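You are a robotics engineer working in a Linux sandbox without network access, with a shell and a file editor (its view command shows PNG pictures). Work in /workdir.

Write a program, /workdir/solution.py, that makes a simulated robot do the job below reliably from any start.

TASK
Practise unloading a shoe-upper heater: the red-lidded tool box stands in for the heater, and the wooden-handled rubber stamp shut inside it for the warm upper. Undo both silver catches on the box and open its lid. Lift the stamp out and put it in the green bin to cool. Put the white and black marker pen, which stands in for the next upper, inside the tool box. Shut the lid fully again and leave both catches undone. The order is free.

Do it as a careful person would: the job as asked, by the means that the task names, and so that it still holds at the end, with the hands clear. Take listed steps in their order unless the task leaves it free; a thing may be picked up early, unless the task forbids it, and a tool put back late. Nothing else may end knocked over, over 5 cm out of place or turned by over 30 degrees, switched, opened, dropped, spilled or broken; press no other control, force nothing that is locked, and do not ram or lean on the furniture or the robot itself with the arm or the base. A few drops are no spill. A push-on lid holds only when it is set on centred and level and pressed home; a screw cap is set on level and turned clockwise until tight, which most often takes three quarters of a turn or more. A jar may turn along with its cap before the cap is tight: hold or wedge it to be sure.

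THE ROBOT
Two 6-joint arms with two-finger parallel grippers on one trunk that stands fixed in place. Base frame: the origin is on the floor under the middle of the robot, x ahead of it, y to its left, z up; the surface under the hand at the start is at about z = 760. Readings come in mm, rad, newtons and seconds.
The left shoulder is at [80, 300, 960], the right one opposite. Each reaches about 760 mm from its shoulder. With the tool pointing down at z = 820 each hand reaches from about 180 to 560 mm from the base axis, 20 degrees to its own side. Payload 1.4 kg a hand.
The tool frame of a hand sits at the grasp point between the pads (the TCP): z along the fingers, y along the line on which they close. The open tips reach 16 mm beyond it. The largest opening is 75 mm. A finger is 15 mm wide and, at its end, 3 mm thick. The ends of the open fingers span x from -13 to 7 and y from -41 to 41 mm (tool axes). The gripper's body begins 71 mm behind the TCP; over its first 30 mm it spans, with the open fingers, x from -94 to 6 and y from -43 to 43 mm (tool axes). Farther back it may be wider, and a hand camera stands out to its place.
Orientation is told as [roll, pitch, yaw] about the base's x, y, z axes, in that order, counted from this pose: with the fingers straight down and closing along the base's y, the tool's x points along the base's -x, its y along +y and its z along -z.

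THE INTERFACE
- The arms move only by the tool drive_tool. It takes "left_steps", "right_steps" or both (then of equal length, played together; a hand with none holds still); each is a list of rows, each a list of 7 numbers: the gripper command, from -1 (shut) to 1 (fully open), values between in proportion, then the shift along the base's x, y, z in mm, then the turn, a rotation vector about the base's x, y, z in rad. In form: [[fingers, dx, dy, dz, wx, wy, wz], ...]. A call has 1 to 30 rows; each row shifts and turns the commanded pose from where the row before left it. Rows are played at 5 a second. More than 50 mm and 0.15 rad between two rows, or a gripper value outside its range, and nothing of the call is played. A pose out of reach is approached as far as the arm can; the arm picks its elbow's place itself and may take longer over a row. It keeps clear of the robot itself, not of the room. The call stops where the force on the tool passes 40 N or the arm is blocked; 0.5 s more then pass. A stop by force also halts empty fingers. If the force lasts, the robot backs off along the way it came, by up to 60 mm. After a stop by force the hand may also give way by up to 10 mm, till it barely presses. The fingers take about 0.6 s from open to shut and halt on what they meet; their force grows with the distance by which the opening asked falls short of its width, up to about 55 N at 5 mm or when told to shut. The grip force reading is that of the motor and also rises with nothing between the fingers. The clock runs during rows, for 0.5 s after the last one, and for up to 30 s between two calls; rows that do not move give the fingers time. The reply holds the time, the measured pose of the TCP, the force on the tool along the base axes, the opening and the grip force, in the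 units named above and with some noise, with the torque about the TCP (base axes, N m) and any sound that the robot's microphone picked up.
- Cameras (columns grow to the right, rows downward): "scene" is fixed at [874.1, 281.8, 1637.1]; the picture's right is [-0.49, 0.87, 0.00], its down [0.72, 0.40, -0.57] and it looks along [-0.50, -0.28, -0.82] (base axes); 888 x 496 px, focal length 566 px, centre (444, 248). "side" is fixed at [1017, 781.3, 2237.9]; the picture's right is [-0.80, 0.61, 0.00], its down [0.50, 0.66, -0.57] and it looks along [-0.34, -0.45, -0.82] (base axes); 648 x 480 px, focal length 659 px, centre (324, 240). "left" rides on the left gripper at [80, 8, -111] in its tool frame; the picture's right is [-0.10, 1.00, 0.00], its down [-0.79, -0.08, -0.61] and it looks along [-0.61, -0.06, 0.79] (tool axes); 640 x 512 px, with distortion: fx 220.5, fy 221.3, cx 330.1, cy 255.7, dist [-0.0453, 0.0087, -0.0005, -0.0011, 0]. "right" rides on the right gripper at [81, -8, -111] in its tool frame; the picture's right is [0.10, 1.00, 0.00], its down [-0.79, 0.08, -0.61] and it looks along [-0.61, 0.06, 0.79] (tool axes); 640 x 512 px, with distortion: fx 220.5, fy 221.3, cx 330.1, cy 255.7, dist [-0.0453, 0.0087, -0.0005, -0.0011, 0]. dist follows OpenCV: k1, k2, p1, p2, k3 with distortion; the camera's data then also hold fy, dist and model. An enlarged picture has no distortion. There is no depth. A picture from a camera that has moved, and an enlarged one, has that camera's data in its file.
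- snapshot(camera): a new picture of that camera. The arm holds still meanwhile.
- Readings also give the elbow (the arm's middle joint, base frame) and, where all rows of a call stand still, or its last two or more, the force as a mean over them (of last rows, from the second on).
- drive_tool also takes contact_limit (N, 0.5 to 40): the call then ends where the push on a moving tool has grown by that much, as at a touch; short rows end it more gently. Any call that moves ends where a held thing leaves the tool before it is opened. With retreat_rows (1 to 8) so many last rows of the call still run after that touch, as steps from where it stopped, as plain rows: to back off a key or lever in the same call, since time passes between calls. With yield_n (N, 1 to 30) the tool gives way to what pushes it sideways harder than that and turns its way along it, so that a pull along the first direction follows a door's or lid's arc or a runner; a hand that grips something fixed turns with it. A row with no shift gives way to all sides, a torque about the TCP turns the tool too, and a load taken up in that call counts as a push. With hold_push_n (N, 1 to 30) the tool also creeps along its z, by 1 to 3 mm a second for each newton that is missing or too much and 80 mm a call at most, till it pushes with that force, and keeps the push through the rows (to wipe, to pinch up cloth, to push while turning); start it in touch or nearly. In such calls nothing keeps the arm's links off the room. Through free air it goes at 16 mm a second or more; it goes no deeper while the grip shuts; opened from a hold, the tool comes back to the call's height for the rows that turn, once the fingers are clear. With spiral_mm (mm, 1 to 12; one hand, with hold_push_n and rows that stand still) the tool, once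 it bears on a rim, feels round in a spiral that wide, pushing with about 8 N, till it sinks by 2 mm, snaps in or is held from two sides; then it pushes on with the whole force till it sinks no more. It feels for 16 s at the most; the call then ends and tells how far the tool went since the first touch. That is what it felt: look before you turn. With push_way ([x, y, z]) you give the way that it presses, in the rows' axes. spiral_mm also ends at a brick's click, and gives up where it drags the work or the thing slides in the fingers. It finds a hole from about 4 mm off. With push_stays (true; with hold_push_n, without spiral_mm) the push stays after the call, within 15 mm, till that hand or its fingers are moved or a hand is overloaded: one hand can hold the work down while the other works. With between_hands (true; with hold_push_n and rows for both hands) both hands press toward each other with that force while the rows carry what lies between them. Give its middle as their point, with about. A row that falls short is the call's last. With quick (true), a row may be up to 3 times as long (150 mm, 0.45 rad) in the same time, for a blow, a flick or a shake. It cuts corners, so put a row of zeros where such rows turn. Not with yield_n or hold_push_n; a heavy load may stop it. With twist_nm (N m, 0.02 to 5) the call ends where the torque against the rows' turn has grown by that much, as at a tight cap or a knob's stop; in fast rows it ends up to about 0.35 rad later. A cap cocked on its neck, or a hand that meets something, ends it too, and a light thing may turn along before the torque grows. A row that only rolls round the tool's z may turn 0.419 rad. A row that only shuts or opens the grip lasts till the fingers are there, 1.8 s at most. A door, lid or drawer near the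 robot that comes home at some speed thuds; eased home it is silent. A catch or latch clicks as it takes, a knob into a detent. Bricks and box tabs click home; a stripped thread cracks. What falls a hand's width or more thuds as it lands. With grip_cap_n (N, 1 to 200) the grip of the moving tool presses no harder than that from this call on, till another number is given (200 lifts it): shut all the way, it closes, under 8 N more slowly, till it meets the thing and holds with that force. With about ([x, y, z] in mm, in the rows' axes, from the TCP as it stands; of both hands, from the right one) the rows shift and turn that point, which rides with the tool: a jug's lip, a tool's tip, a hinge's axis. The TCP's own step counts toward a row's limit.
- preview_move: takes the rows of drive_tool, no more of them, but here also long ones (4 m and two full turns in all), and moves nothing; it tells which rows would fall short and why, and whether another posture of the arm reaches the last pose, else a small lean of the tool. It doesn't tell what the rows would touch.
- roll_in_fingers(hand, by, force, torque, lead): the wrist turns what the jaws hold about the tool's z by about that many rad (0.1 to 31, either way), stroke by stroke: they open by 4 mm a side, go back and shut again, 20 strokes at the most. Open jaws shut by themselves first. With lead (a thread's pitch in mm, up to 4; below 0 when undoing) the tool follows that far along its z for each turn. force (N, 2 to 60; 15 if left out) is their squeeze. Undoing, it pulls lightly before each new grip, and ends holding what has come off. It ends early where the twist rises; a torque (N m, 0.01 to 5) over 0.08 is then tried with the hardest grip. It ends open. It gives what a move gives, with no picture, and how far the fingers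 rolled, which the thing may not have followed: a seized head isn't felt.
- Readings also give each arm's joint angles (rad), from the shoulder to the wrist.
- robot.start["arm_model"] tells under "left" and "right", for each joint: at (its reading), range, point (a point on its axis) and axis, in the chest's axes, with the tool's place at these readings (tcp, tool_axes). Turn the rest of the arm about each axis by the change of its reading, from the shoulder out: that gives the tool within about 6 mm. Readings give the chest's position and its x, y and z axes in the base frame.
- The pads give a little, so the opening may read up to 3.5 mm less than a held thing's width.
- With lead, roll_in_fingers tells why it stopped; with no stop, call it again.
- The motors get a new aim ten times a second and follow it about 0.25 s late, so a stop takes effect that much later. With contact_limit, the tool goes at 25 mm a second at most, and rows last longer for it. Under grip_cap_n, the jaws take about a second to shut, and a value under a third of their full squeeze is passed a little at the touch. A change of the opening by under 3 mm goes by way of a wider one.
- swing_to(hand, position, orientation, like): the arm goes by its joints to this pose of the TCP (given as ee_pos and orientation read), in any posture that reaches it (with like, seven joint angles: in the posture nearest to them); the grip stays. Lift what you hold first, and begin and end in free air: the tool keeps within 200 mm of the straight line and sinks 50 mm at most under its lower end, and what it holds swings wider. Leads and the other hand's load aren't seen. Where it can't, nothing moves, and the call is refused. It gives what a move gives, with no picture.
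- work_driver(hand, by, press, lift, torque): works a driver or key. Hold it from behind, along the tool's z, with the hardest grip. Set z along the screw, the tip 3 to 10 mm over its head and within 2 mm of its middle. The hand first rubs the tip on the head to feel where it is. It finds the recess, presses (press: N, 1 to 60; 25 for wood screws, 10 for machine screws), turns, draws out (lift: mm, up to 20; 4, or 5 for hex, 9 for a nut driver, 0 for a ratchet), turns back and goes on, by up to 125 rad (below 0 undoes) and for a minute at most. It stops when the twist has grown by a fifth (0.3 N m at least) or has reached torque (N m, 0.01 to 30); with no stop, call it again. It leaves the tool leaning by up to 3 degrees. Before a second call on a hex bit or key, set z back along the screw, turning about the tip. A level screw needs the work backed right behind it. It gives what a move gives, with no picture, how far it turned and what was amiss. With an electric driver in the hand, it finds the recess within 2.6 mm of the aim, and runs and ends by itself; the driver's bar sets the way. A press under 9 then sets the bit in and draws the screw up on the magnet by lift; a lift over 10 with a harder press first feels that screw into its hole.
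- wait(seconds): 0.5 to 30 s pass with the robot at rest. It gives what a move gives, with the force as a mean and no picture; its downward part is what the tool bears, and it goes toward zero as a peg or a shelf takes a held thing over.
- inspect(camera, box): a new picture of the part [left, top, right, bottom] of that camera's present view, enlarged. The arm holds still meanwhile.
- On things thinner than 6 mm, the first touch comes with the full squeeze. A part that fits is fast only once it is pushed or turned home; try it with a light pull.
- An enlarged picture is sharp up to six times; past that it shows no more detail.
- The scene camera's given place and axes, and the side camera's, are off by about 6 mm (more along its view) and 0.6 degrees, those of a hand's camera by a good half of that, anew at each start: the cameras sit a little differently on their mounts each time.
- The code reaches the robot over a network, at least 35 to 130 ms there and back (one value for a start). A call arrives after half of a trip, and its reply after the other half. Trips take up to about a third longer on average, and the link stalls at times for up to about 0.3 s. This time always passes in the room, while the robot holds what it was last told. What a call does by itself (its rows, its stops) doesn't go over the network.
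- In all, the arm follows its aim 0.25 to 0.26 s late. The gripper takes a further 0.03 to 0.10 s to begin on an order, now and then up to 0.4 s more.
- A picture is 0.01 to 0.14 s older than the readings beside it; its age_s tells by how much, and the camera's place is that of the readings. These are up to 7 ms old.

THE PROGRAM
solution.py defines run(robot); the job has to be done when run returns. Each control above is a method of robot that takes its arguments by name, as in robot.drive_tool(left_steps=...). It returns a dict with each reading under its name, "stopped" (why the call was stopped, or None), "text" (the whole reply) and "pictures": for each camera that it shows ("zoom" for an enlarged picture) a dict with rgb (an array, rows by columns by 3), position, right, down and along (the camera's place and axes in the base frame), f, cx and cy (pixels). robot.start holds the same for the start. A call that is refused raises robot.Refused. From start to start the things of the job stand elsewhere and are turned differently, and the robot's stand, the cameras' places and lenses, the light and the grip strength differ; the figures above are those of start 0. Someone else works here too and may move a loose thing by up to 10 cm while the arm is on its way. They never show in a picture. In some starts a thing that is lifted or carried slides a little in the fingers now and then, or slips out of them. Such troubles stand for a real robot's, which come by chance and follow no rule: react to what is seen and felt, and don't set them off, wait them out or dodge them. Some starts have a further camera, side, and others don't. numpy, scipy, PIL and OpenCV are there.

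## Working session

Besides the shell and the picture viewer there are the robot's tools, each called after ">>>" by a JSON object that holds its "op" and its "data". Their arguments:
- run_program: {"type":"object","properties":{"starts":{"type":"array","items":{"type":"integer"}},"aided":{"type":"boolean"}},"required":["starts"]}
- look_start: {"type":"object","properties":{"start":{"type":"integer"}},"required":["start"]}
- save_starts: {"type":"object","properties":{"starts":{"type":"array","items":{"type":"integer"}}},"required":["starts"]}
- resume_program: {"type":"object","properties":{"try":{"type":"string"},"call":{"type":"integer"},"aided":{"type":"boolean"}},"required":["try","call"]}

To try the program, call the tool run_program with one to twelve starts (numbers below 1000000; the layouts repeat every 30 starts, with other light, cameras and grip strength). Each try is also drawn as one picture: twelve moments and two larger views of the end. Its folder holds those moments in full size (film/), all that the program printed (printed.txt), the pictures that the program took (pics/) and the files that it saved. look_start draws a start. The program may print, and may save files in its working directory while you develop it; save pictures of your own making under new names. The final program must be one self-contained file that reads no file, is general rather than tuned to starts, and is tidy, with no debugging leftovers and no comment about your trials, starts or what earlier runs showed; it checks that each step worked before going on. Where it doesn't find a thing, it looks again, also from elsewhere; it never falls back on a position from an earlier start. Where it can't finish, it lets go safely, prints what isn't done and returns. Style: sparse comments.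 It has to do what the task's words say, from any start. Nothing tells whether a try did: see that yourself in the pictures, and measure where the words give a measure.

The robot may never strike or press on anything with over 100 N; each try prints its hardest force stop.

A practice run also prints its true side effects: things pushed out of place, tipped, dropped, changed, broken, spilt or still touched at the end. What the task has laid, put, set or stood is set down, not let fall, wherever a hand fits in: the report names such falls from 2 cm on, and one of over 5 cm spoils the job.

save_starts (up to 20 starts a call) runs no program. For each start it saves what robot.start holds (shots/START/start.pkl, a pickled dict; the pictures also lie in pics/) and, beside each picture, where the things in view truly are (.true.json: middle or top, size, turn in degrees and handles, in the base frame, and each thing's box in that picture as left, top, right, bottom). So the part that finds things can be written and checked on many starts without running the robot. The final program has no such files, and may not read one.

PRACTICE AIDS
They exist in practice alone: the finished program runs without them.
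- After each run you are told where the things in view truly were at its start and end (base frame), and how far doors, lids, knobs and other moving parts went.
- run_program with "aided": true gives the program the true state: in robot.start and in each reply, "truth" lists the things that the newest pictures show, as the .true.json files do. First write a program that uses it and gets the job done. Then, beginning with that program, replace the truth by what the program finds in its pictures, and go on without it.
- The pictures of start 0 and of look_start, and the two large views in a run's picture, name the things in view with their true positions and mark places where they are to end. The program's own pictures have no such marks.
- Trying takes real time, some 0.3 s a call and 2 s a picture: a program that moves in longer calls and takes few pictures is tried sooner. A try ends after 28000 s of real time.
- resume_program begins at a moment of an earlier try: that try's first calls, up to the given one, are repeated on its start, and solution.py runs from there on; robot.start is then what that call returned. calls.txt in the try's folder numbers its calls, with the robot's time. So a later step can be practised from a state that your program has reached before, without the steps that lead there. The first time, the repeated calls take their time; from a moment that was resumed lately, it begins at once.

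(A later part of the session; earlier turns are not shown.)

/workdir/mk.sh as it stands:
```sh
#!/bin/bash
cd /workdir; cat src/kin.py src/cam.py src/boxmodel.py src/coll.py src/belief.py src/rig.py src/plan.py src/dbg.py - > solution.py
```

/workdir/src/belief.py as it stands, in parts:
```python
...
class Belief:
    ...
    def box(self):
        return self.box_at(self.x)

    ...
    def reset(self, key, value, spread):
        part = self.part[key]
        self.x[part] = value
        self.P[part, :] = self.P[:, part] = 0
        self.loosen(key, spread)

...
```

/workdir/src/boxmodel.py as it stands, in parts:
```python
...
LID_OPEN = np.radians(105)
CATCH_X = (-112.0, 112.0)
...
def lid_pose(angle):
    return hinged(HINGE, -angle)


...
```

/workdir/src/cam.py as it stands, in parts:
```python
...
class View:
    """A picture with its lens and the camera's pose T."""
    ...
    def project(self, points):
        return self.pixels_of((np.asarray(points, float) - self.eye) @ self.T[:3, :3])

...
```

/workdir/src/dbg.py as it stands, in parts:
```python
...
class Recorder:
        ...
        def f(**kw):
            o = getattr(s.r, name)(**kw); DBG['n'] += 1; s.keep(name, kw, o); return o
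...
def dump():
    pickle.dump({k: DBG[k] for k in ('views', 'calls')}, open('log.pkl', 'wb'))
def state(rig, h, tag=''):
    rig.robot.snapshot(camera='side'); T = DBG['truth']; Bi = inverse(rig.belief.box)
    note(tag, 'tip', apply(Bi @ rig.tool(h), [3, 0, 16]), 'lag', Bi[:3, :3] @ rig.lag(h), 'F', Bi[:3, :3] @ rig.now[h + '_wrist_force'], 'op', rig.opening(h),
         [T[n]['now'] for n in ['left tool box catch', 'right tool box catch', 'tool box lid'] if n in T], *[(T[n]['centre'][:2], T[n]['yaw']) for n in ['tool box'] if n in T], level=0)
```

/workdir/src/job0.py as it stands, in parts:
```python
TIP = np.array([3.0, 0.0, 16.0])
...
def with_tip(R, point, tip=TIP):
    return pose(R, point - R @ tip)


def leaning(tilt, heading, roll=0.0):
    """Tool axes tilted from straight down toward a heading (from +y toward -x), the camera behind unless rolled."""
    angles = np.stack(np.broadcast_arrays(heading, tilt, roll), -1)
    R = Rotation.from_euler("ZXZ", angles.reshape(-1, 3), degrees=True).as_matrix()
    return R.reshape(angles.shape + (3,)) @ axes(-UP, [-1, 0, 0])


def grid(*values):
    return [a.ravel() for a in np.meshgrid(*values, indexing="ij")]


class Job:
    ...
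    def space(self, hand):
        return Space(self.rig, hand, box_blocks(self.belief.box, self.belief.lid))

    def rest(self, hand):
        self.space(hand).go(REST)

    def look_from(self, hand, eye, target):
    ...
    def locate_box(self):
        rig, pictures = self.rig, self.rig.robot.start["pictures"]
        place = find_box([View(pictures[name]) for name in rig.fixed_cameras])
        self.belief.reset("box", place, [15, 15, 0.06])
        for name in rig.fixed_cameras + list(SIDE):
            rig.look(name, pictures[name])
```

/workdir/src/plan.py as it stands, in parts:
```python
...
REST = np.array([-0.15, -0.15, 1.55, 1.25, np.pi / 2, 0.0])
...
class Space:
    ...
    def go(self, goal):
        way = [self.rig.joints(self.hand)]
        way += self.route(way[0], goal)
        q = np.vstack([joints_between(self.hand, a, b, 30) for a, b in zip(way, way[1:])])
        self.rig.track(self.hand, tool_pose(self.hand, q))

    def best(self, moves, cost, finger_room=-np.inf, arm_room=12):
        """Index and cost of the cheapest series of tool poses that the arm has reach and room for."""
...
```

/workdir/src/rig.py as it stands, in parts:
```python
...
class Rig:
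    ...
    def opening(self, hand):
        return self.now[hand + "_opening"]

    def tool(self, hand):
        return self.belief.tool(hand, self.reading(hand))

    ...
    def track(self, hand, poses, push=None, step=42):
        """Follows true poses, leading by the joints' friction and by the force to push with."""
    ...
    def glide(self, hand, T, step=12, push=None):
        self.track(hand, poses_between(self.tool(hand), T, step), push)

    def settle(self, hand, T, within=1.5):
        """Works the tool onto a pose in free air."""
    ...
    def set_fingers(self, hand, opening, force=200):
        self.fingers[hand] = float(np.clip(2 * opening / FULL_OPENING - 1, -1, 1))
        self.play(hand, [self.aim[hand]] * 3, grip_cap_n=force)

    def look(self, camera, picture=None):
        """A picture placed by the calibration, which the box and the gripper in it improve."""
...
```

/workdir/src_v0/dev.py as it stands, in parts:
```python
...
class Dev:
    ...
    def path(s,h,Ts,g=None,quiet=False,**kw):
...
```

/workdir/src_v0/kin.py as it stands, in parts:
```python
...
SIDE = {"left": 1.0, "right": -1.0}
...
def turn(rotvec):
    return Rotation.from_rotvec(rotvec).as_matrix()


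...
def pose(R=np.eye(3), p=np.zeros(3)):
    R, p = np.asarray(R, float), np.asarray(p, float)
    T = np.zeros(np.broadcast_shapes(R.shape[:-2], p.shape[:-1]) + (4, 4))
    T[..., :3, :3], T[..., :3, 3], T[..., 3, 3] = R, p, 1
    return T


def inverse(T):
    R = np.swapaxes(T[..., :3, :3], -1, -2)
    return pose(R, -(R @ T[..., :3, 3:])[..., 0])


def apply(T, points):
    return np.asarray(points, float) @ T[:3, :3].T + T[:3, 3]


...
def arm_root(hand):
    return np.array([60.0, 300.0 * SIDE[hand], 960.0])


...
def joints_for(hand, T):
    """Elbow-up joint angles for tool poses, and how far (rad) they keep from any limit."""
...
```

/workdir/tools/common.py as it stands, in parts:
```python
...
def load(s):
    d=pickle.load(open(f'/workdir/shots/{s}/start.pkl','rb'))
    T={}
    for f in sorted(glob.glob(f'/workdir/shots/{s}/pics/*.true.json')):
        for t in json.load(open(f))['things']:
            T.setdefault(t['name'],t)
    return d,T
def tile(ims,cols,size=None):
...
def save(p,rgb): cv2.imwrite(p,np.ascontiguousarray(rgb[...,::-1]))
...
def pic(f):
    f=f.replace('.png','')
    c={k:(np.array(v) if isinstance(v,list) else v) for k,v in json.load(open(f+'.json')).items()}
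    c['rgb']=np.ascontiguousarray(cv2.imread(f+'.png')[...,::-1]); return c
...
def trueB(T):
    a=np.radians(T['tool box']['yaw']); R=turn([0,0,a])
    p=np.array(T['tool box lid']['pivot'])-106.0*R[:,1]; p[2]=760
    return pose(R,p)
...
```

View /workdir/v/a.png

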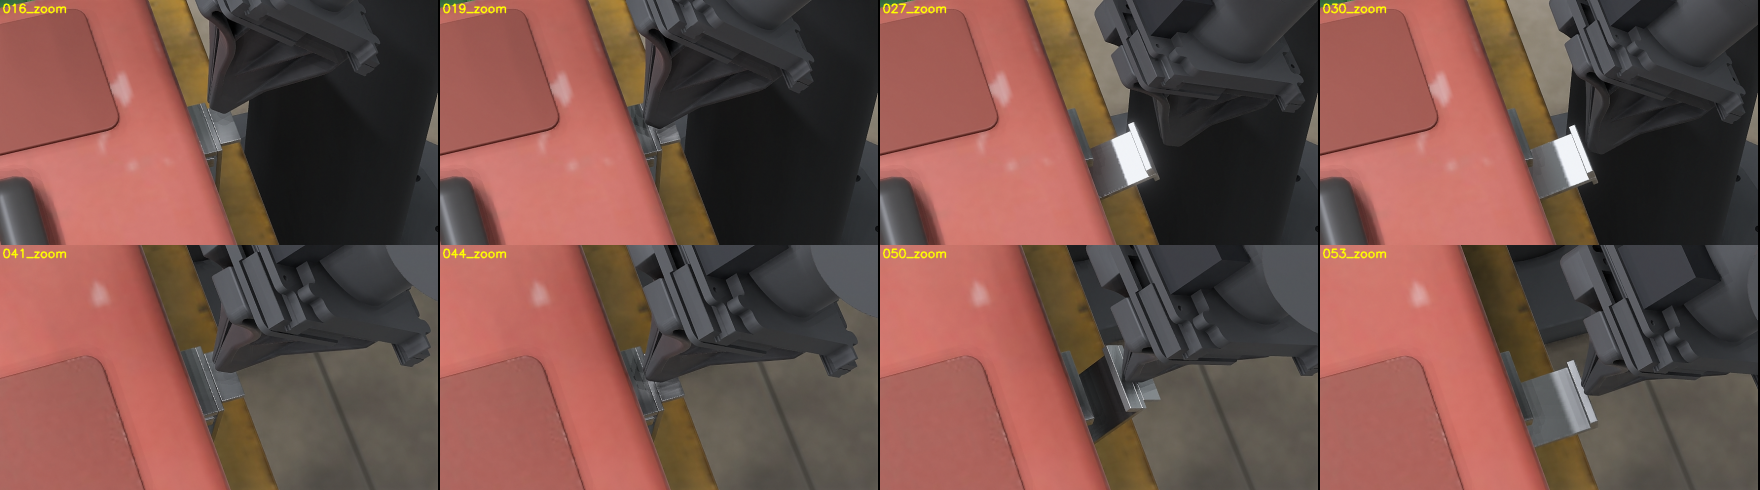

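```bash
cd /workdir/tools; cat > prod.py <<'E'
from common import *
import os
def note(*a,level=1,**k): 
    if VERB[0]>=level and a: print(*a)
VERB=[0]
for m in ['cam','boxmodel','coll','belief','rig','plan','things','job0']:
    if os.path.exists(f'/workdir/src/{m}.py'): exec(compile(open(f'/workdir/src/{m}.py').read(),f'/workdir/src/{m}.py','exec'))
def calib(s):
    B,log=pickle.load(open(f'/workdir/runs/008_start{s}/log.pkl','rb'))
    return B@pose(p=[0,-3.5,0]),log
def Q(r,h): return np.delete(r[h+'_joint angles'],2)
class Fake:
    def __init__(s,d): s.start=dict(d)
def fakejob(s):
    d,T=load(s); B=trueB(T); f=Fake(d)
    for h in SIDE: f.start[h+'_joint angles']=np.insert(REST,2,0)
    j=Job(f); j.belief.reset('box',[*B[:2,3],np.arctan2(B[1,0],B[0,0])],[1,1,.01]); return j,d,T,B
E
cat > lidfeas.py <<'E'
from prod import *
seen=set()
for s in range(30):
    j,d,T,B=fakejob(s); key=tuple(np.round(B[:2,3]/10))
    if key in seen: continue
    seen.add(key)
    for h in SIDE:
      for roll in (-90,90):
        out=[]
        for a in (0,15,45,70,90,105):
            j.belief.reset('lid',np.radians(a),[0.01])
            tilt,head=grid(np.arange(50,125,5),np.arange(-60,61,5))
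            R=leaning(tilt,head,roll); low=-np.sign(R[0,2,1])
            p=apply(lid_pose(np.radians(a)),[0,-106,126])
            pts=np.array([p,p+[0,-25,-12]]) if a==0 else np.array([p+[0,20*(a>60),0]])
            M=with_tip(R[:,None],pts,[0,low*37.5,16])
            k,c=j.space(h).best(B@M,np.abs(tilt-90)/10+np.abs(head)/15,arm_room=8)
            out.append(f'{tilt[k]:4d}/{head[k]:3d}' if np.isfinite(c) else '    --- ')
        if '---' not in out[0]: print(f'{s:2d}',h[0],apply(inverse(B),arm_root(h))[:2].astype(int),f'{roll:3d}',*out)
E
python lidfeas.py
```

```text
 0 l [ 195 -534] -90   80/  0   90/  0   90/  0   90/  0   90/  0   90/  0
 0 l [ 195 -534]  90   85/  0   90/  0   90/  0   90/  0   90/  0   90/ 10
 0 r [ 619 -110]  90   90/ 35   90/ 40   90/ 30   90/ 30   90/ 35   90/ 35
 2 l [ 195 -484] -90   80/  0   85/  0   90/  0   90/  0   90/  0   90/  0
 2 l [ 195 -484]  90   80/  0   90/  0   90/  0   90/  0   90/  0   90/  0
 2 r [620 -60]  90   90/ 40   95/ 40   90/ 45   90/ 30   90/ 30   90/ 30
 4 l [-200 -554] -90   85/  0   90/  0   90/  0   90/  0   90/  0   95/-15
 4 l [-200 -554]  90   80/  0   90/  0   90/  0   90/  0   90/  0   95/  0
 4 r [ 399 -555] -90   90/  0   90/  0   90/  0   90/  0     ---      --- 
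 4 r [ 399 -555]  90   90/  0   90/  0   90/  0   90/ 20     ---      --- 
 5 l [ 195 -584] -90   80/  0   90/  0   90/  0   90/  0   90/  0     --- 
 5 l [ 195 -584]  90   85/  0   90/  0   90/  0   90/  0   90/ 10     --- 
 5 r [ 620 -160]  90   90/ 30   90/ 25   90/ 30   90/ 30   90/ 35   90/ 40
10 l [ 245 -484] -90   80/  0   90/  0   90/  0   90/  0   90/  0   90/  0
10 l [ 245 -484]  90   85/  0   90/  0   90/  0   90/  0   90/  0   90/  0
11 l [ 145 -534] -90   80/  0   85/  0   90/  0   90/  0   90/  0   90/  0
11 l [ 145 -534]  90   80/  0   90/  0   90/  0   90/  0   90/  0   90/  0
11 r [ 569 -110]  90   85/ 25   90/ 30   90/ 25   90/ 15   90/ 15   90/ 20
13 l [ 145 -485] -90   75/  0   85/  0   90/  0   90/  0   90/  0   90/  0
13 l [ 145 -485]  90   80/  0   90/  0   90/  0   90/  0   90/  0   90/  0
13 r [569 -60]  90   85/ 30   90/ 35   90/ 35   90/ 20   90/ 15   90/ 15
17 l [ 144 -584] -90   80/  0   90/  0   90/  0   90/  0   90/  0  105/  0
17 l [ 144 -584]  90   85/  0   90/  0   90/  0   90/  0   90/  0  105/ 20
17 r [ 569 -160]  90   90/ 25   90/ 25   90/ 20   90/ 15   90/ 20   90/ 20
18 l [ 246 -534] -90   80/  0   90/  0   90/  0   90/  0   90/  0   90/  0
18 l [ 246 -534]  90   85/  0   90/  0   90/  0   90/  0   90/  0   95/ 20
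18 r [ 670 -110]  90   90/ 45   95/ 45   90/ 45   90/ 45   90/ 50   90/ 55
20 l [ 295 -534] -90   85/  0   90/  0   90/  0   90/  0   90/  0  100/  0
20 l [ 295 -534]  90   90/  0   90/  0   90/  0   90/  0   90/ 10  100/ 30
27 l [-250 -504] -90   85/  0   90/  0   90/  0   90/  0   90/  0   90/-10
27 l [-250 -504]  90   80/  0   90/  0   90/  0   90/  0   90/  0   90/  0
27 r [ 349 -505] -90   85/  0   90/  0   90/  0   90/  0   90/  0  100/  5
27 r [ 349 -505]  90   85/  0   90/  0   90/  0   90/  0   90/ 15  100/ 30
```

```bash
cd /workdir && cat >> src/job0.py <<'E'

    def tip(self, hand, tip=TIP):
        return apply(inverse(self.belief.box) @ self.rig.tool(hand), tip)

    def undo_catch(self, x):
        rig, belief, hand = self.rig, self.belief, "left"
        tilt, heading = grid([35, 45, 55, 65], np.arange(-30, 31, 10))
        way = np.array([[x, -150, 200], [x, -121, 158], [x, -121, 142], [x, -160, 160], [x, -127, 138], [x, -141, 109]])
        moves = with_tip(leaning(tilt, heading)[:, None], way)
        k, cost = self.space(hand).best(belief.box @ moves, np.abs(tilt - 45) / 20 + np.abs(heading) / 20)
        above, over, tab, aside, behind, down = moves[k]
        self.space(hand).go(joints_for(hand, belief.box @ above)[0])
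        rig.set_fingers(hand, 0, 10)
        rig.look(hand)
        rig.glide(hand, belief.box @ over)
        rig.look(hand)
        rig.settle(hand, belief.box @ over)
        rig.glide(hand, belief.box @ tab, 6)
        for force in (3, 5, 6.5, 8, 10, 12):
            rig.track(hand, [belief.box @ tab], belief.box[:3, :3] @ [0, -0.5 * (force - 3), -force])
            if self.tip(hand)[1] < -135:
                break
        state(rig, hand, f'snap {force}')
        rig.glide(hand, belief.box @ aside, 20)
        rig.glide(hand, belief.box @ over, 20)
        rig.glide(hand, belief.box @ behind)
        rig.glide(hand, belief.box @ down, 8)
        state(rig, hand, 'down')
        rig.glide(hand, belief.box @ above, 25)
E
(cat src/job0.py; cat <<'E'
def run(robot):
    j=Job(Recorder(robot)); rig=j.rig; b=j.belief; h='left'
    try:
        j.locate_box()
        j.rest('right')
        for eye in ([-60,-260,380],[200,-260,330]):
            j.look_from(h,apply(b.box,eye),apply(b.box,[0,0,150]))
        for x in CATCH_X[::-1]: j.undo_catch(x)
        rig.set_fingers(h,75)
        pad=np.array([0,-np.sign(leaning(90,0,90)[2,1])*37.5,16])
        P=lambda p,t=85,hd=0: b.box@with_tip(leaning(t,hd,90),np.array(p,float),pad)
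        F=lambda *f: b.box[:3,:3]@np.array(f,float)
        def st(tag): state(rig,h,tag); note('      pad',j.tip(h,pad),level=0)
        def zoom():
            v=View(robot.start['pictures']['scene']); p=v.project(apply(rig.tool(h),pad)); rig.robot.inspect(camera='scene',box=[int(p[0]-74),int(p[1]-41),int(p[0]+74),int(p[1]+41)])
        j.space(h).go(joints_for(h,P([0,-135,150]))[0]); rig.look(h)
        rig.glide(h,P([0,-128,115])); rig.look(h); rig.settle(h,P([0,-128,115]))
        rig.glide(h,P([0,-106,115]),6); st('in'); rig.look(h)
        rig.glide(h,P([0,-105,127]),6); st('up')
        for f in (2,3,4):
            rig.track(h,[P([0,-105,127])],F(0,0.5,f)); st(f)
        zoom()
        for a in (10,20,30,40,50,60,70,75,80,85):
            al=np.radians(a); w=3.5*np.cos(al+np.radians(18))/np.cos(np.radians(18))
            f=turn([-al,0,0])@[0,0.7,max(w,0)]
            rig.glide(h,P(apply(lid_pose(al),[0,-105,127]),min(90,85+a/4)),10,F(*f)); st(a)
            if a%20==0: zoom(); rig.robot.snapshot(camera=h)
        rig.robot.wait(seconds=2); st('wait')
        for c in ('left','scene','side','right'): rig.robot.snapshot(camera=c)
    finally: dump()
E
) | ./mk.sh
```

```text
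(no output)
```

>>> {"op": "run_program", "data": {"starts": [0], "aided": true}}

```text
start 0: the program ran to its end; ended at 79 s after 90 calls; force stops 0; side effects: none; picture: runs/010_start0/film.png
truly, at the start (base frame, mm): left tool box catch middle [574.0, 220.0, 880.0], turned to 0.1 degrees (shut 0.0, open 80.0); right tool box catch middle [416.0, 62.0, 880.0], turned to 0.1 degrees (shut 0.0, open 80.0); tool box lid middle [575.0, 62.0, 927.0], turned to -0.0 degrees (shut 0.0, open 105.0); rubber stamp middle [541.0, 25.0, 803.0], turned -135.0 degrees; counting bin middle [359.0, -173.0, 795.0], turned -143.0 degrees; marker pen middle [551.0, -180.0, 769.0], turned -131.0 degrees; tool box middle [575.0, 62.0, 821.0], turned -135.0 degrees; ink pad middle [438.0, -368.0, 768.0], turned -135.0 degrees; battery fan speed dial middle [582.0, -469.0, 807.0], turned to 0.0 degrees (shut 0.0, open 120.0); paper packing slip middle [161.0, -210.0, 760.0], its own corners [[173.0, -120.0, 761.0], [72.0, -228.0, 760.0], [148.0, -300.0, 760.0], [249.0, -192.0, 761.0]], 100% lying open; battery fan middle [576.0, -539.0, 959.0], turned 175.0 degrees; battery fan vanes middle [579.0, -497.0, 1025.0], turned to 0.0 degrees (shut 0.0, open 180.0); reject bin middle [732.0, -414.0, 805.0], turned -135.0 degrees; rusty small nut middle [728.0, -438.0, 769.0], turned -90.0 degrees; small washer middle [778.0, -273.0, 765.0], turned -106.0 degrees; small washer middle [788.0, -302.0, 765.0], turned -113.0 degrees
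truly, at the end (base frame, mm): left tool box catch middle [565.0, 230.0, 854.0], turned to 80.0 degrees (shut 0.0, open 80.0); right tool box catch middle [406.0, 71.0, 855.0], turned to 79.1 degrees (shut 0.0, open 80.0); tool box lid middle [700.0, -63.0, 978.0], turned to 105.0 degrees (shut 0.0, open 105.0); rubber stamp middle [540.0, 25.0, 803.0], turned -135.0 degrees; counting bin middle [359.0, -173.0, 795.0], turned -143.0 degrees; marker pen middle [551.0, -180.0, 769.0], turned -131.0 degrees; tool box middle [574.0, 62.0, 821.0], turned -135.0 degrees; battery fan vanes middle [579.0, -497.0, 1025.0], turned to 0.0 degrees (shut 0.0, open 180.0); ink pad middle [438.0, -368.0, 768.0], turned -135.0 degrees; battery fan middle [576.0, -539.0, 959.0], turned 175.0 degrees; battery fan speed dial middle [582.0, -469.0, 807.0], turned to 0.0 degrees (shut 0.0, open 120.0); paper packing slip middle [161.0, -210.0, 760.0], its own corners [[173.0, -120.0, 761.0], [72.0, -228.0, 760.0], [148.0, -300.0, 760.0], [249.0, -192.0, 761.0]], 100% lying open
truly, parts that move: left tool box catch turns from 0 (shut) to 80 (open) degrees: 0.1 at the start, -0 to 80 on the way, 80 at the end; right tool box catch turns from 0 (shut) to 80 (open) degrees: 0.1 at the start, 0 to 79.1 on the way, 79.1 at the end; tool box lid turns from 0 (shut) to 105 (open) degrees: -0 at the start, -0 to 105 on the way, 105 at the end; battery fan speed dial turns from 0 (shut) to 120 (open) degrees: 0 at the start, 0 to 0 on the way, 0 at the end; battery fan vanes turns from 0 (shut) to 180 (open) degrees: 0 at the start, 0 to 0 on the way, 0 at the end
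.8  5.3] F [-0.5  0.2  2. ] op 0.2 [72.5, 70.9, -0.0] ([575.0, 62.0], -135.0)
in tip [   1.4 -102.7  152.6] lag [-0.4 -1.9  2.3] F [ 2.9 -3.3  3.7] op 74.9 [72.6, 70.9, -0.0] ([575.0, 62.0], -135.0)
      pad [  -1.7 -105.8  115.2]
up tip [   1.2 -102.5  157.6] lag [-1.7 -1.6 -9. ] F [-0.8  0.9 -3.8] op 74.9 [72.7, 70.9, -0.0] ([575.0, 62.0], -135.0)
      pad [  -1.3 -106.3  120.3]
2 tip [   2.5 -102.8  161.8] lag [ -1.6  -3.2 -19. ] F [-2.5 -0.1 -6.5] op 74.7 [72.7, 71.0, -0.0] ([575.0, 62.0], -135.0)
      pad [  -0.3 -106.3  124.5]
3 tip [   1.7 -102.3  162.9] lag [  0.2  -5.  -26.4] F [-0.9 -2.3 -6.2] op 74.8 [72.7, 71.0, -0.0] ([575.0, 62.0], -135.0)
      pad [  -1.  -105.7  125.5]
4 tip [   1.7 -102.3  162.9] lag [  0.1  -5.2 -31.7] F [-1.1 -3.2 -4.4] op 74.8 [72.8, 71.0, -0.0] ([575.0, 62.0], -135.0)
      pad [  -1.  -105.7  125.5]
10 tip [  2.8 -98.1 201.6] lag [ -0.1  -2.3 -23.9] F [ 0.3 -2.7 -1.5] op 74.7 [72.9, 71.1, 10.4] ([575.0, 62.0], -135.0)
      pad [ -0.2 -99.8 164.2]
20 tip [  3.  -90.4 233.4] lag [  1.3  -2.7 -24.9] F [ 2.1 -5.  -3.1] op 74.7 [72.9, 71.2, 19.8] ([575.0, 62.0], -135.0)
      pad [  0.2 -90.7 195.9]
30 tip [  1.8 -74.2 262.5] lag [ -0.7  -1.7 -25.3] F [ 2.3 -4.7 -3.1] op 74.7 [73.0, 71.2, 28.7] ([575.0, 62.0], -135.0)
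      pad [ -0.6 -74.9 224.9]
40 tip [  1.6 -52.7 290. ] lag [ -1.7  -1.2 -22.9] F [-0.1 -1.2 -4.7] op 74.7 [73.0, 71.3, 37.6] ([575.0, 62.0], -135.0)
      pad [ -0.7 -53.5 252.5]
50 tip [  2.1 -26.9 311.7] lag [ -0.9  -2.3 -16.9] F [ 1.8 -4.2 -1.5] op 74.7 [73.1, 71.4, 46.4] ([575.0, 62.0], -135.0)
      pad [ -0.  -28.3 274.2]
60 tip [  1.5   3.4 331.2] lag [-1.  -2.9 -9.6] F [ 3.1 -7.2 -1.9] op 74.7 [73.2, 71.4, 55.2] ([575.0, 62.0], -135.0)
      pad [ -0.8   2.1 293.7]
70 tip [  1.6  36.8 344.7] lag [-0.8 -2.7 -7.2] F [ 2.7 -6.7 -1.5] op 74.7 [73.2, 71.5, 62.1] ([575.0, 62.0], -135.0)
      pad [ -0.6  35.2 307.1]
75 tip [  4.   55.5 350.9] lag [ 1.6 -1.6 -5.5] F [ 2.8 -6.4 -2.3] op 74.7 [73.3, 71.5, 65.6] ([575.0, 62.0], -135.0)
      pad [  1.7  54.2 313.3]
80 tip [  3.7  72.6 356.3] lag [ 1.2 -2.5 -3.3] F [ 1.7 -6.7 -1.5] op 74.6 [73.3, 71.6, 69.5] ([575.0, 62.0], -135.0)
      pad [  1.3  71.2 318.8]
85 tip [  3.6  90.7 360.3] lag [ 1.1 -2.7 -1.1] F [ 3.5 -5.4 -0.9] op 74.6 [73.4, 71.6, 91.9] ([575.0, 62.0], -135.0)
      pad [  1.1  89.6 322.8]
wait tip [  3.6  90.7 360.3] lag [ 1.1 -2.7 -1.1] F [ 3.5 -5.4 -0.9] op 74.6 [80.0, 79.1, 105.0] ([574.0, 62.0], -135.0)
      pad [  1.1  89.6 322.8]
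```

```bash
cd /workdir/tools; grep -E "heard|snap|down" ../runs/010_start0/notes.txt; python - <<'E'
from common import *
d='/workdir/runs/010_start0/pics/'
fs=sorted(glob.glob(d+'*zoom.png'))+sorted(glob.glob(d+'*left.png'))[-6:]+sorted(glob.glob(d+'*scene.png'))[-1:]
save('/workdir/v/a.png',tile([pic(f)['rgb'] for f in fs],4,(460,340)))
E
```

```text
16 snap 8 tip [ 121.6 -176.9   88.9] lag [-0.3  2.4  1.5] F [ 0.4 -4.  -0.9] op 0.2 [0.1, 60.8, -0.0] ([575.0, 62.0], -135.0)
21 down tip [ 112.1 -139.5  110. ] lag [-0.1  3.2  4.9] F [ 0.1 -1.1  2.9] op 0.2 [0.1, 69.8, -0.0] ([575.0, 62.0], -135.0)
33 snap 6.5 tip [-106.7 -156.8  105.9] lag [-13.4  -3.9  10.4] F [-2.3 -2.4  3.4] op 0.2 [69.4, 70.9, -0.0] ([575.0, 62.0], -135.0)
38 down tip [-111.2 -140.6  108.9] lag [-0.1  1.8  5.3] F [-0.5  0.2  2. ] op 0.2 [72.5, 70.9, -0.0] ([575.0, 62.0], -135.0)
```

View /workdir/v/a.png

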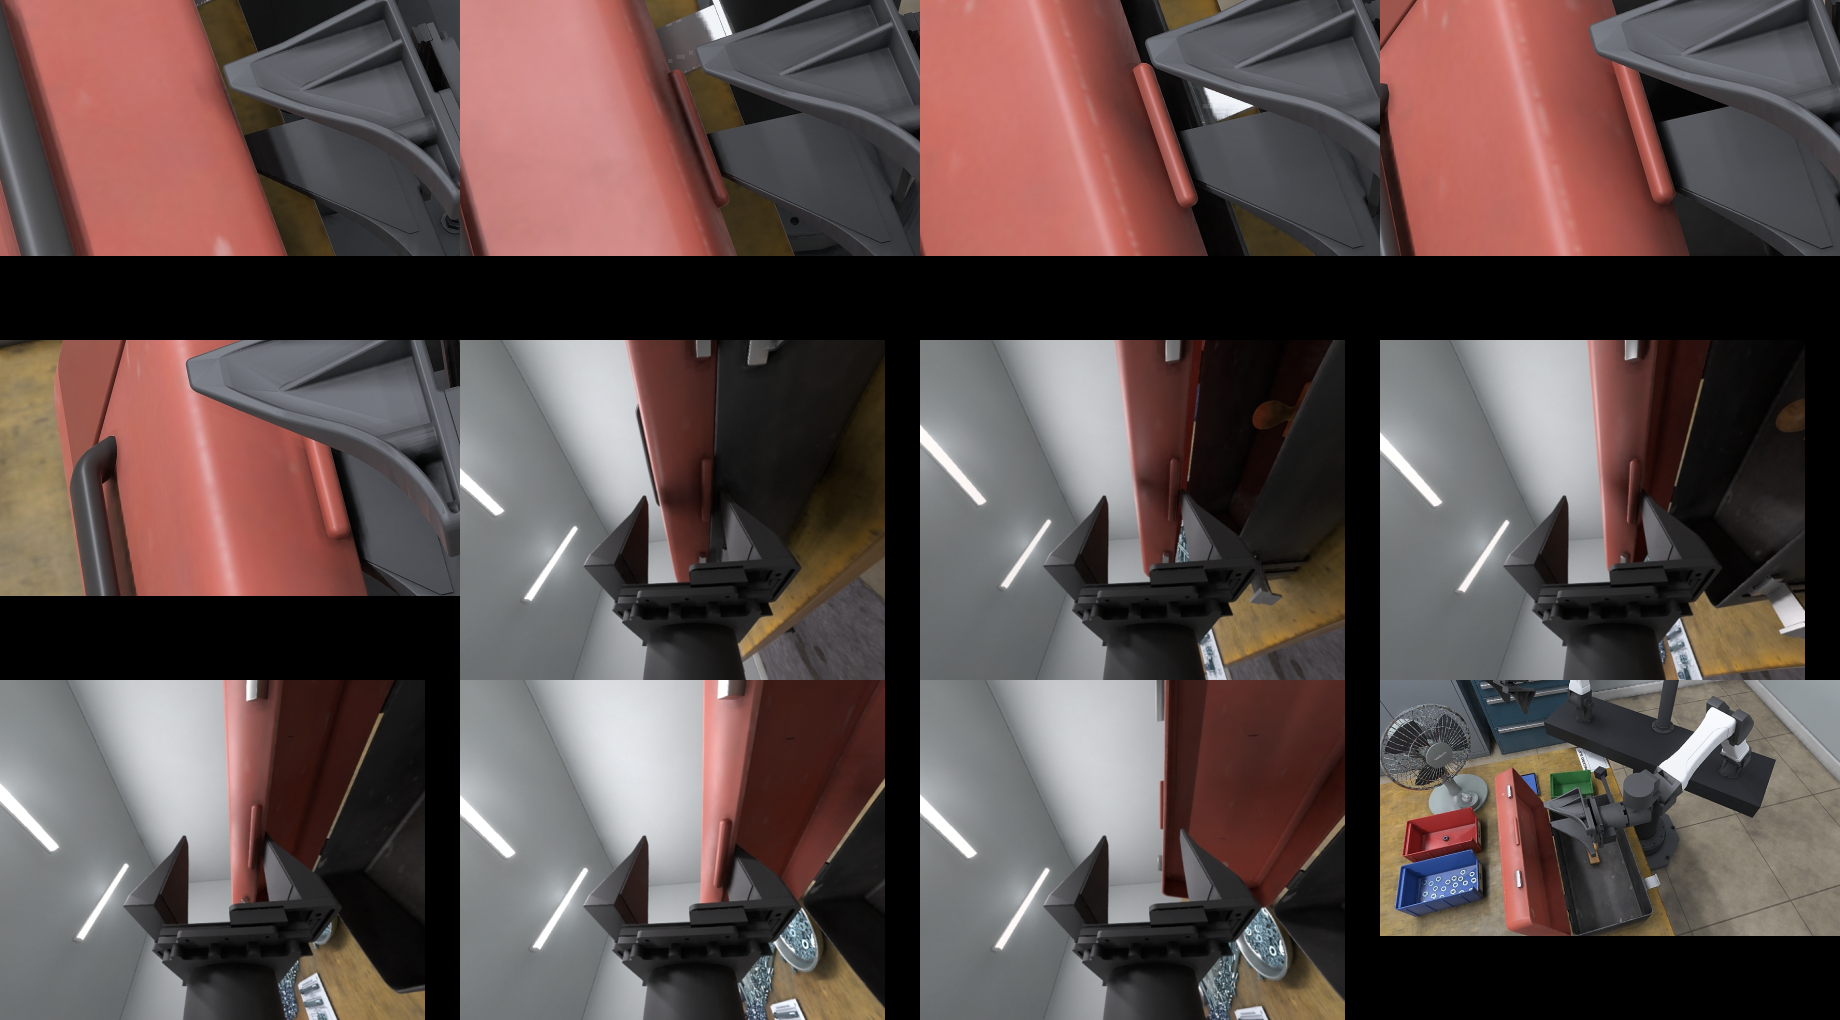

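```bash
cd /workdir && sed -i "s/state(rig, hand, f'snap {force}')/note(f'snap {force}', self.tip(hand))/; s/state(rig, hand, 'down')/note('down', self.tip(hand))/; s/\[x, -141, 109\]/[x, -142, 104]/" src/job0.py
python - <<'E'
s=open('/workdir/src/dbg.py').read()
s=s.replace("def state(rig, h, tag=''):","def state(rig, h, tag='', tip=(3,0,16)):").replace("[3, 0, 16]), 'lag'","tip), 'lag'").replace(" 'F', Bi[:3, :3] @ rig.now[h + '_wrist_force'], 'op', rig.opening(h),"," 'op', rig.opening(h), rig.now[h+'_grasp_force'],").replace("if n in T], level=0)","if n in T])")
open('/workdir/src/dbg.py','w').write(s)
E
(cat src/job0.py; cat <<'E'
def run(robot):
    j=Job(Recorder(robot)); rig=j.rig; b=j.belief; h='left'
    try:
        j.locate_box()
        j.rest('right')
        for eye in ([-60,-260,380],[200,-260,330]):
            j.look_from(h,apply(b.box,eye),apply(b.box,[0,0,150]))
        for x in CATCH_X[::-1]: j.undo_catch(x)
        rig.set_fingers(h,75)
        low=-np.sign(leaning(90,0,90)[2,1])
        pad=lambda depth=0: np.array([0,low*rig.opening(h)/2,16-depth])
        P=lambda p,t=85,depth=0,hd=0: b.box@with_tip(leaning(t,hd,90),np.array(p,float),pad(depth))
        F=lambda f: b.box[:3,:3]@np.array(f,float)
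        L=lambda a,p: apply(lid_pose(np.radians(a)),p)
        edge=lambda a: L(a,[0,-102,123.3])
        weight=lambda a: 3.9*np.sin(np.radians(70-a))
        def st(tag): state(rig,h,tag,pad())
        def zoom():
            v=View(robot.start['pictures']['scene']); p=v.project(apply(rig.tool(h),pad())); rig.robot.inspect(camera='scene',box=[int(p[0]-74),int(p[1]-41),int(p[0]+74),int(p[1]+41)])
        j.space(h).go(joints_for(h,P([0,-135,150]))[0]); rig.look(h)
        rig.glide(h,P([0,-128,115])); rig.look(h); rig.settle(h,P([0,-128,115]))
        rig.glide(h,P([0,-106,115]),6)
        rig.glide(h,P([0,-105,127]),6)
        rig.track(h,[P([0,-105,127])],F([0,0.5,2]))
        for a in (10,20,30,40):
            rig.glide(h,P(L(a,[0,-105,127]),min(90,85+a/4)),10,F(turn([-np.radians(a),0,0])@[0,0.7,weight(a)])); st(a)
        rig.set_fingers(h,36); st('narrow')
        rig.glide(h,P(edge(55),95,25),10,F([0,0,weight(55)/np.cos(np.radians(55))])); st(55); zoom()
        rig.set_fingers(h,0,8); st('pinch'); zoom()
        for a in (65,75,85,95,103):
            rig.glide(h,P(edge(a),92,20,(a-55)/4),10,F(turn([-np.radians(a),0,0])@[0,0,weight(a)])); st(a)
        zoom()
        rig.set_fingers(h,50); st('let go')
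        b.reset('lid',LID_OPEN,[0.02])
        rig.glide(h,P(edge(105),92,-50,12),20); rig.set_fingers(h,75); rig.look(h)
        for eye in ([50,-200,400],[-30,-80,330],[130,-60,330]):
            j.look_from(h,apply(b.box,eye),apply(b.box,[50,0,80]))
        j.rest(h); rig.look('scene'); rig.look('side')
        for eye in ([300,-50,400],[180,0,350],[100,-30,300]):
            j.look_from('right',apply(b.box,eye),apply(b.box,[50,0,80]))
        j.rest('right')
        note('lid',np.degrees(b.lid))
        rig.set_fingers(h,45)
        G=lambda depth: b.box@with_tip(leaning(90,12,90),edge(105)+[0,0,3],np.array([0,0,16-depth]))
        j.space(h).go(joints_for(h,G(-40))[0]); rig.look(h); rig.glide(h,G(20)); st('in'); rig.set_fingers(h,0,8); st('pinch'); zoom()
        for a in (95,85,75,65,55):
            rig.glide(h,P(edge(a),92,20,(a-55)/4),10,F(turn([-np.radians(a),0,0])@[0,0,weight(a)])); st(a)
        zoom()
        rig.set_fingers(h,36); st('loose')
        up=lambda a: F([0,0,weight(a)/np.cos(np.radians(a))])
        rig.glide(h,P(edge(42),90,22),10,up(42)); st(42)
        rig.set_fingers(h,75); st('wide')
        for a,t,dp in ((25,85,18),(12,75,15),(4,68,12),(3,68,5),(3,68,0),(3,68,-4),(0,68,-5)):
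            rig.glide(h,P(edge(a),t,dp),8,up(a)); st((a,dp))
        zoom()
        rig.glide(h,P(edge(0)-[0,3,4],68,-5),4); st('down')
        rig.glide(h,P(edge(0),68,-40),10); st('out')
    finally: dump()
E
) | ./mk.sh
```

```text
(no output)
```

>>> {"op": "run_program", "data": {"starts": [0], "aided": true}}

```text
start 0: the program ran to its end; ended at 146 s after 132 calls; force stops 0; side effects: none; picture: runs/011_start0/film.png
truly, at the start (base frame, mm): left tool box catch middle [574.0, 220.0, 880.0], turned to 0.1 degrees (shut 0.0, open 80.0); right tool box catch middle [416.0, 62.0, 880.0], turned to 0.1 degrees (shut 0.0, open 80.0); tool box lid middle [575.0, 62.0, 927.0], turned to -0.0 degrees (shut 0.0, open 105.0); rubber stamp middle [541.0, 25.0, 803.0], turned -135.0 degrees; counting bin middle [359.0, -173.0, 795.0], turned -143.0 degrees; marker pen middle [551.0, -180.0, 769.0], turned -131.0 degrees; tool box middle [575.0, 62.0, 821.0], turned -135.0 degrees; ink pad middle [438.0, -368.0, 768.0], turned -135.0 degrees; battery fan speed dial middle [582.0, -469.0, 807.0], turned to 0.0 degrees (shut 0.0, open 120.0); paper packing slip middle [161.0, -210.0, 760.0], its own corners [[173.0, -120.0, 761.0], [72.0, -228.0, 760.0], [148.0, -300.0, 760.0], [249.0, -192.0, 761.0]], 100% lying open; battery fan middle [576.0, -539.0, 959.0], turned 175.0 degrees; battery fan vanes middle [579.0, -497.0, 1025.0], turned to 0.0 degrees (shut 0.0, open 180.0); reject bin middle [732.0, -414.0, 805.0], turned -135.0 degrees; rusty small nut middle [728.0, -438.0, 769.0], turned -90.0 degrees; small washer middle [778.0, -273.0, 765.0], turned -106.0 degrees; small washer middle [788.0, -302.0, 765.0], turned -113.0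 degrees
truly, at the end (base frame, mm): left tool box catch middle [566.0, 229.0, 855.0], turned to 77.5 degrees (shut 0.0, open 80.0); right tool box catch middle [408.0, 70.0, 854.0], turned to 80.0 degrees (shut 0.0, open 80.0); tool box lid middle [576.0, 61.0, 927.0], turned to -0.0 degrees (shut 0.0, open 105.0); counting bin middle [359.0, -173.0, 795.0], turned -143.0 degrees; marker pen middle [551.0, -180.0, 769.0], turned -131.0 degrees; tool box middle [575.0, 61.0, 821.0], turned -135.0 degrees; battery fan vanes middle [579.0, -497.0, 1025.0], turned to 0.0 degrees (shut 0.0, open 180.0); ink pad middle [438.0, -368.0, 768.0], turned -135.0 degrees; battery fan middle [576.0, -539.0, 959.0], turned 175.0 degrees; battery fan speed dial middle [582.0, -469.0, 807.0], turned to 0.0 degrees (shut 0.0, open 120.0); paper packing slip middle [161.0, -210.0, 760.0], its own corners [[173.0, -120.0, 761.0], [72.0, -228.0, 760.0], [148.0, -300.0, 760.0], [249.0, -192.0, 761.0]], 100% lying open
truly, parts that move: left tool box catch turns from 0 (shut) to 80 (open) degrees: 0.1 at the start, 0 to 77.5 on the way, 77.5 at the end; right tool box catch turns from 0 (shut) to 80 (open) degrees: 0.1 at the start, 0 to 80 on the way, 80 at the end; tool box lid turns from 0 (shut) to 105 (open) degrees: -0 at the start, -0 to 40.7 on the way, -0 at the end; battery fan speed dial turns from 0 (shut) to 120 (open) degrees: 0 at the start, 0 to 0 on the way, 0 at the end; battery fan vanes turns from 0 (shut) to 180 (open) degrees: 0 at the start, 0 to 0 on the way, 0 at the end
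```

```bash
cd /workdir/tools; tail -n +14 ../runs/011_start0/notes.txt; python - <<'E'
from common import *
d='/workdir/runs/011_start0/pics/'
fs=sorted(glob.glob(d+'*zoom.png'))[:5]+sorted(glob.glob(d+'*left.png'))[-4:]+sorted(glob.glob(d+'*right.png'))[-3:]
save('/workdir/v/a.png',tile([pic(f)['rgb'] for f in fs],4,(460,368)))
E
```

```text
24    settle 0 1.1
27 snap 5 [-111.6 -135.   135. ]
31 down [-111.5 -140.5  105. ]
35    fit n=56 share=0.88 surprise=1 d=[-0.  -0.5  0.8] [-0.1 -0.2  0.2  0. ]
37    fit n=51 share=1.00 surprise=1 d=[ 0.7  0.5 -0.5] [ 0.   0.1 -0.  -0. ]
37    settle 0 1.3
42 10 tip [  -1.3 -102.1  161. ] lag [ -1.5  -4.4 -27.8] op 75.1 0.1 [76.7, 79.6, 8.9] ([576.0, 61.0], -135.0)
44 20 tip [ -1.4 -92.3 198.6] lag [ -0.4  -4.6 -22.8] op 75.1 0.3 [76.8, 79.6, 19.6] ([576.0, 61.0], -135.0)
46 30 tip [ -1.8 -75.5 233.9] lag [ -1.   -3.6 -16.5] op 75.1 0.1 [76.8, 79.7, 30.5] ([576.0, 61.0], -135.0)
48 40 tip [ -1.8 -53.1 265. ] lag [ -1.3  -2.5 -10.5] op 75.1 0.1 [76.9, 79.7, 40.7] ([576.0, 61.0], -135.0)
49 heard thud
50 narrow tip [  1.4 -51.9 282. ] lag [  1.4  -0.7 -12.9] op 35.9 0.1 [76.9, 79.8, -0.0] ([576.0, 61.0], -135.0)
52 55 tip [  0.2  10.5 311.9] lag [ 1.  -2.3 -1.6] op 35.9 0.1 [76.9, 79.8, -0.0] ([576.0, 61.0], -135.0)
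55 pinch tip [  0.    9.  330.6] lag [ 0.5 -1.5 -0.4] op 0.7 0.1 [76.9, 79.8, -0.0] ([576.0, 61.0], -135.0)
58 65 tip [ -0.6  36.7 314.8] lag [ 0.8 -3.4  3. ] op 0.7 0.0 [76.9, 79.8, -0.0] ([576.0, 61.0], -135.0)
60 75 tip [ -1.1  70.3 325.6] lag [ 1.4 -3.2  3.6] op 0.7 0.0 [76.9, 79.8, -0.0] ([576.0, 61.0], -135.0)
62 85 tip [ -4.4 105.  333.3] lag [-0.5 -3.5  4.3] op 0.7 0.1 [76.9, 79.8, -0.0] ([576.0, 61.0], -135.0)
64 95 tip [ -5.4 141.3 339.1] lag [ 0.  -2.6  5.6] op 0.7 0.0 [76.9, 79.8, -0.0] ([576.0, 61.0], -135.0)
66 103 tip [ -7.1 168.8 340.1] lag [-0.4 -2.9  5.5] op 0.7 0.0 [76.9, 79.8, -0.0] ([576.0, 61.0], -135.0)
69 let go tip [ -8.8 169.8 318.1] lag [-1.5 -3.6  7.8] op 49.6 0.1 [76.9, 79.8, -0.0] ([576.0, 61.0], -135.0)
72    fit n=0 share=0.00 surprise=0 d=[0. 0. 0.] [0. 0. 0. 0.]
74    fit n=18 share=0.13 surprise=0 d=[ 0.6 -0.1 -0.5] [0.1 0.1 0.1 0. ]
76    fit n=13 share=0.11 surprise=0 d=[-0.4 -0.1  0. ] [ 0.  -0.1 -0.   0. ]
78    fit n=0 share=0.00 surprise=0 d=[0. 0. 0.] [0. 0. 0. 0.]
80    fit n=15 share=0.10 surprise=0 d=[-0.2 -0.1 -0.1] [-0.  0. -0.  0.]
81    fit n=27 share=0.14 surprise=0 d=[0.1 0.1 0.1] [ 0. -0.  0.  0.]
83    fit n=0 share=0.00 surprise=0 d=[-0.4  0.1 -0.7] [ 0.  -0.1 -0.   0. ]
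85    fit n=0 share=0.00 surprise=0 d=[0. 0. 0.] [0. 0. 0. 0.]
87    fit n=0 share=0.00 surprise=0 d=[0. 0. 0.] [0. 0. 0. 0.]
88 lid 105.00000000000001
91    fit n=0 share=0.00 surprise=0 d=[0. 0. 0.] [0. 0. 0. 0.]
93 in tip [ -3.6 179.  309. ] lag [ 0.3 -1.7  6. ] op 44.7 0.0 [77.0, 79.9, -0.0] ([576.0, 61.0], -135.0)
95 pinch tip [ -3.5 179.5 329.1] lag [ 0.4 -1.   4. ] op 0.3 0.0 [77.0, 79.9, -0.0] ([576.0, 61.0], -135.0)
98 95 tip [ -5.3 143.1 330.3] lag [-0.   3.5 -8.7] op 0.3 0.1 [77.0, 79.9, -0.0] ([576.0, 61.0], -135.0)
100 85 tip [ -4.2 107.7 324.5] lag [-0.9  3.7 -9.9] op 0.3 0.1 [77.0, 79.9, -0.0] ([576.0, 61.0], -135.0)
102 75 tip [ -2.9  72.3 318.2] lag [-1.3  3.5 -8.3] op 0.3 0.1 [77.0, 79.9, -0.0] ([576.0, 61.0], -135.0)
104 65 tip [ -1.   39.9 308.9] lag [-0.9  4.8 -7.5] op 0.3 0.1 [77.0, 79.9, -0.0] ([576.0, 61.0], -135.0)
106 55 tip [ -0.2   9.1 293.9] lag [-1.2  4.9 -8.1] op 0.3 0.0 [77.0, 79.9, -0.0] ([576.0, 61.0], -135.0)
109 loose tip [  0.3   8.8 276.6] lag [-0.9  3.9 -7.5] op 36.2 0.1 [77.0, 79.9, -0.0] ([576.0, 61.0], -135.0)
111 42 tip [  0.  -25.1 279.3] lag [-0.3  3.3 -6.2] op 36.2 0.0 [77.0, 79.9, -0.0] ([576.0, 61.0], -135.0)
113 wide tip [ -0.5 -24.8 261.2] lag [-0.   2.6 -5.1] op 74.6 0.0 [77.0, 79.9, -0.0] ([576.0, 61.0], -135.0)
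115 (25, 18) tip [ -1.  -60.5 229.6] lag [ 0.1  2.6 -2.9] op 74.6 0.1 [77.0, 79.9, -0.0] ([576.0, 61.0], -135.0)
117 (12, 15) tip [ -2.3 -76.6 182.3] lag [2.7 0.3 1.1] op 74.6 0.0 [77.0, 79.9, -0.0] ([576.0, 61.0], -135.0)
119 (4, 12) tip [ -5.9 -73.1 180.7] lag [ 0.6  2.2 24.3] op 74.7 0.1 [77.0, 79.9, -0.0] ([576.0, 61.0], -135.0)
121 (3, 5) tip [ -8.2 -74.8 181.6] lag [-0.7 10.6 32.1] op 74.7 0.1 [77.1, 80.0, -0.0] ([576.0, 61.0], -135.0)
123 (3, 0) tip [-10.5 -78.  181.8] lag [-2.6 12.1 30.6] op 74.7 0.1 [77.1, 80.0, -0.0] ([576.0, 61.0], -135.0)
125 (3, -4) tip [-10.5 -81.6 182.4] lag [-2.5 12.4 30. ] op 74.7 0.1 [77.2, 80.0, -0.0] ([576.0, 61.0], -135.0)
127 (0, -5) tip [-12.5 -83.1 181.8] lag [-3.7 11.3 39.7] op 74.7 0.0 [77.3, 80.0, -0.0] ([576.0, 61.0], -135.0)
130 down tip [-13.3 -84.6 178.8] lag [-6.9 19.2 64.9] op 74.3 0.0 [77.4, 80.0, -0.0] ([576.0, 61.0], -135.0)
132 out tip [   1.2 -138.3  134.6] lag [-0.6  3.7 -3.1] op 75.3 0.1 [77.5, 80.0, -0.0] ([575.0, 61.0], -135.0)
```

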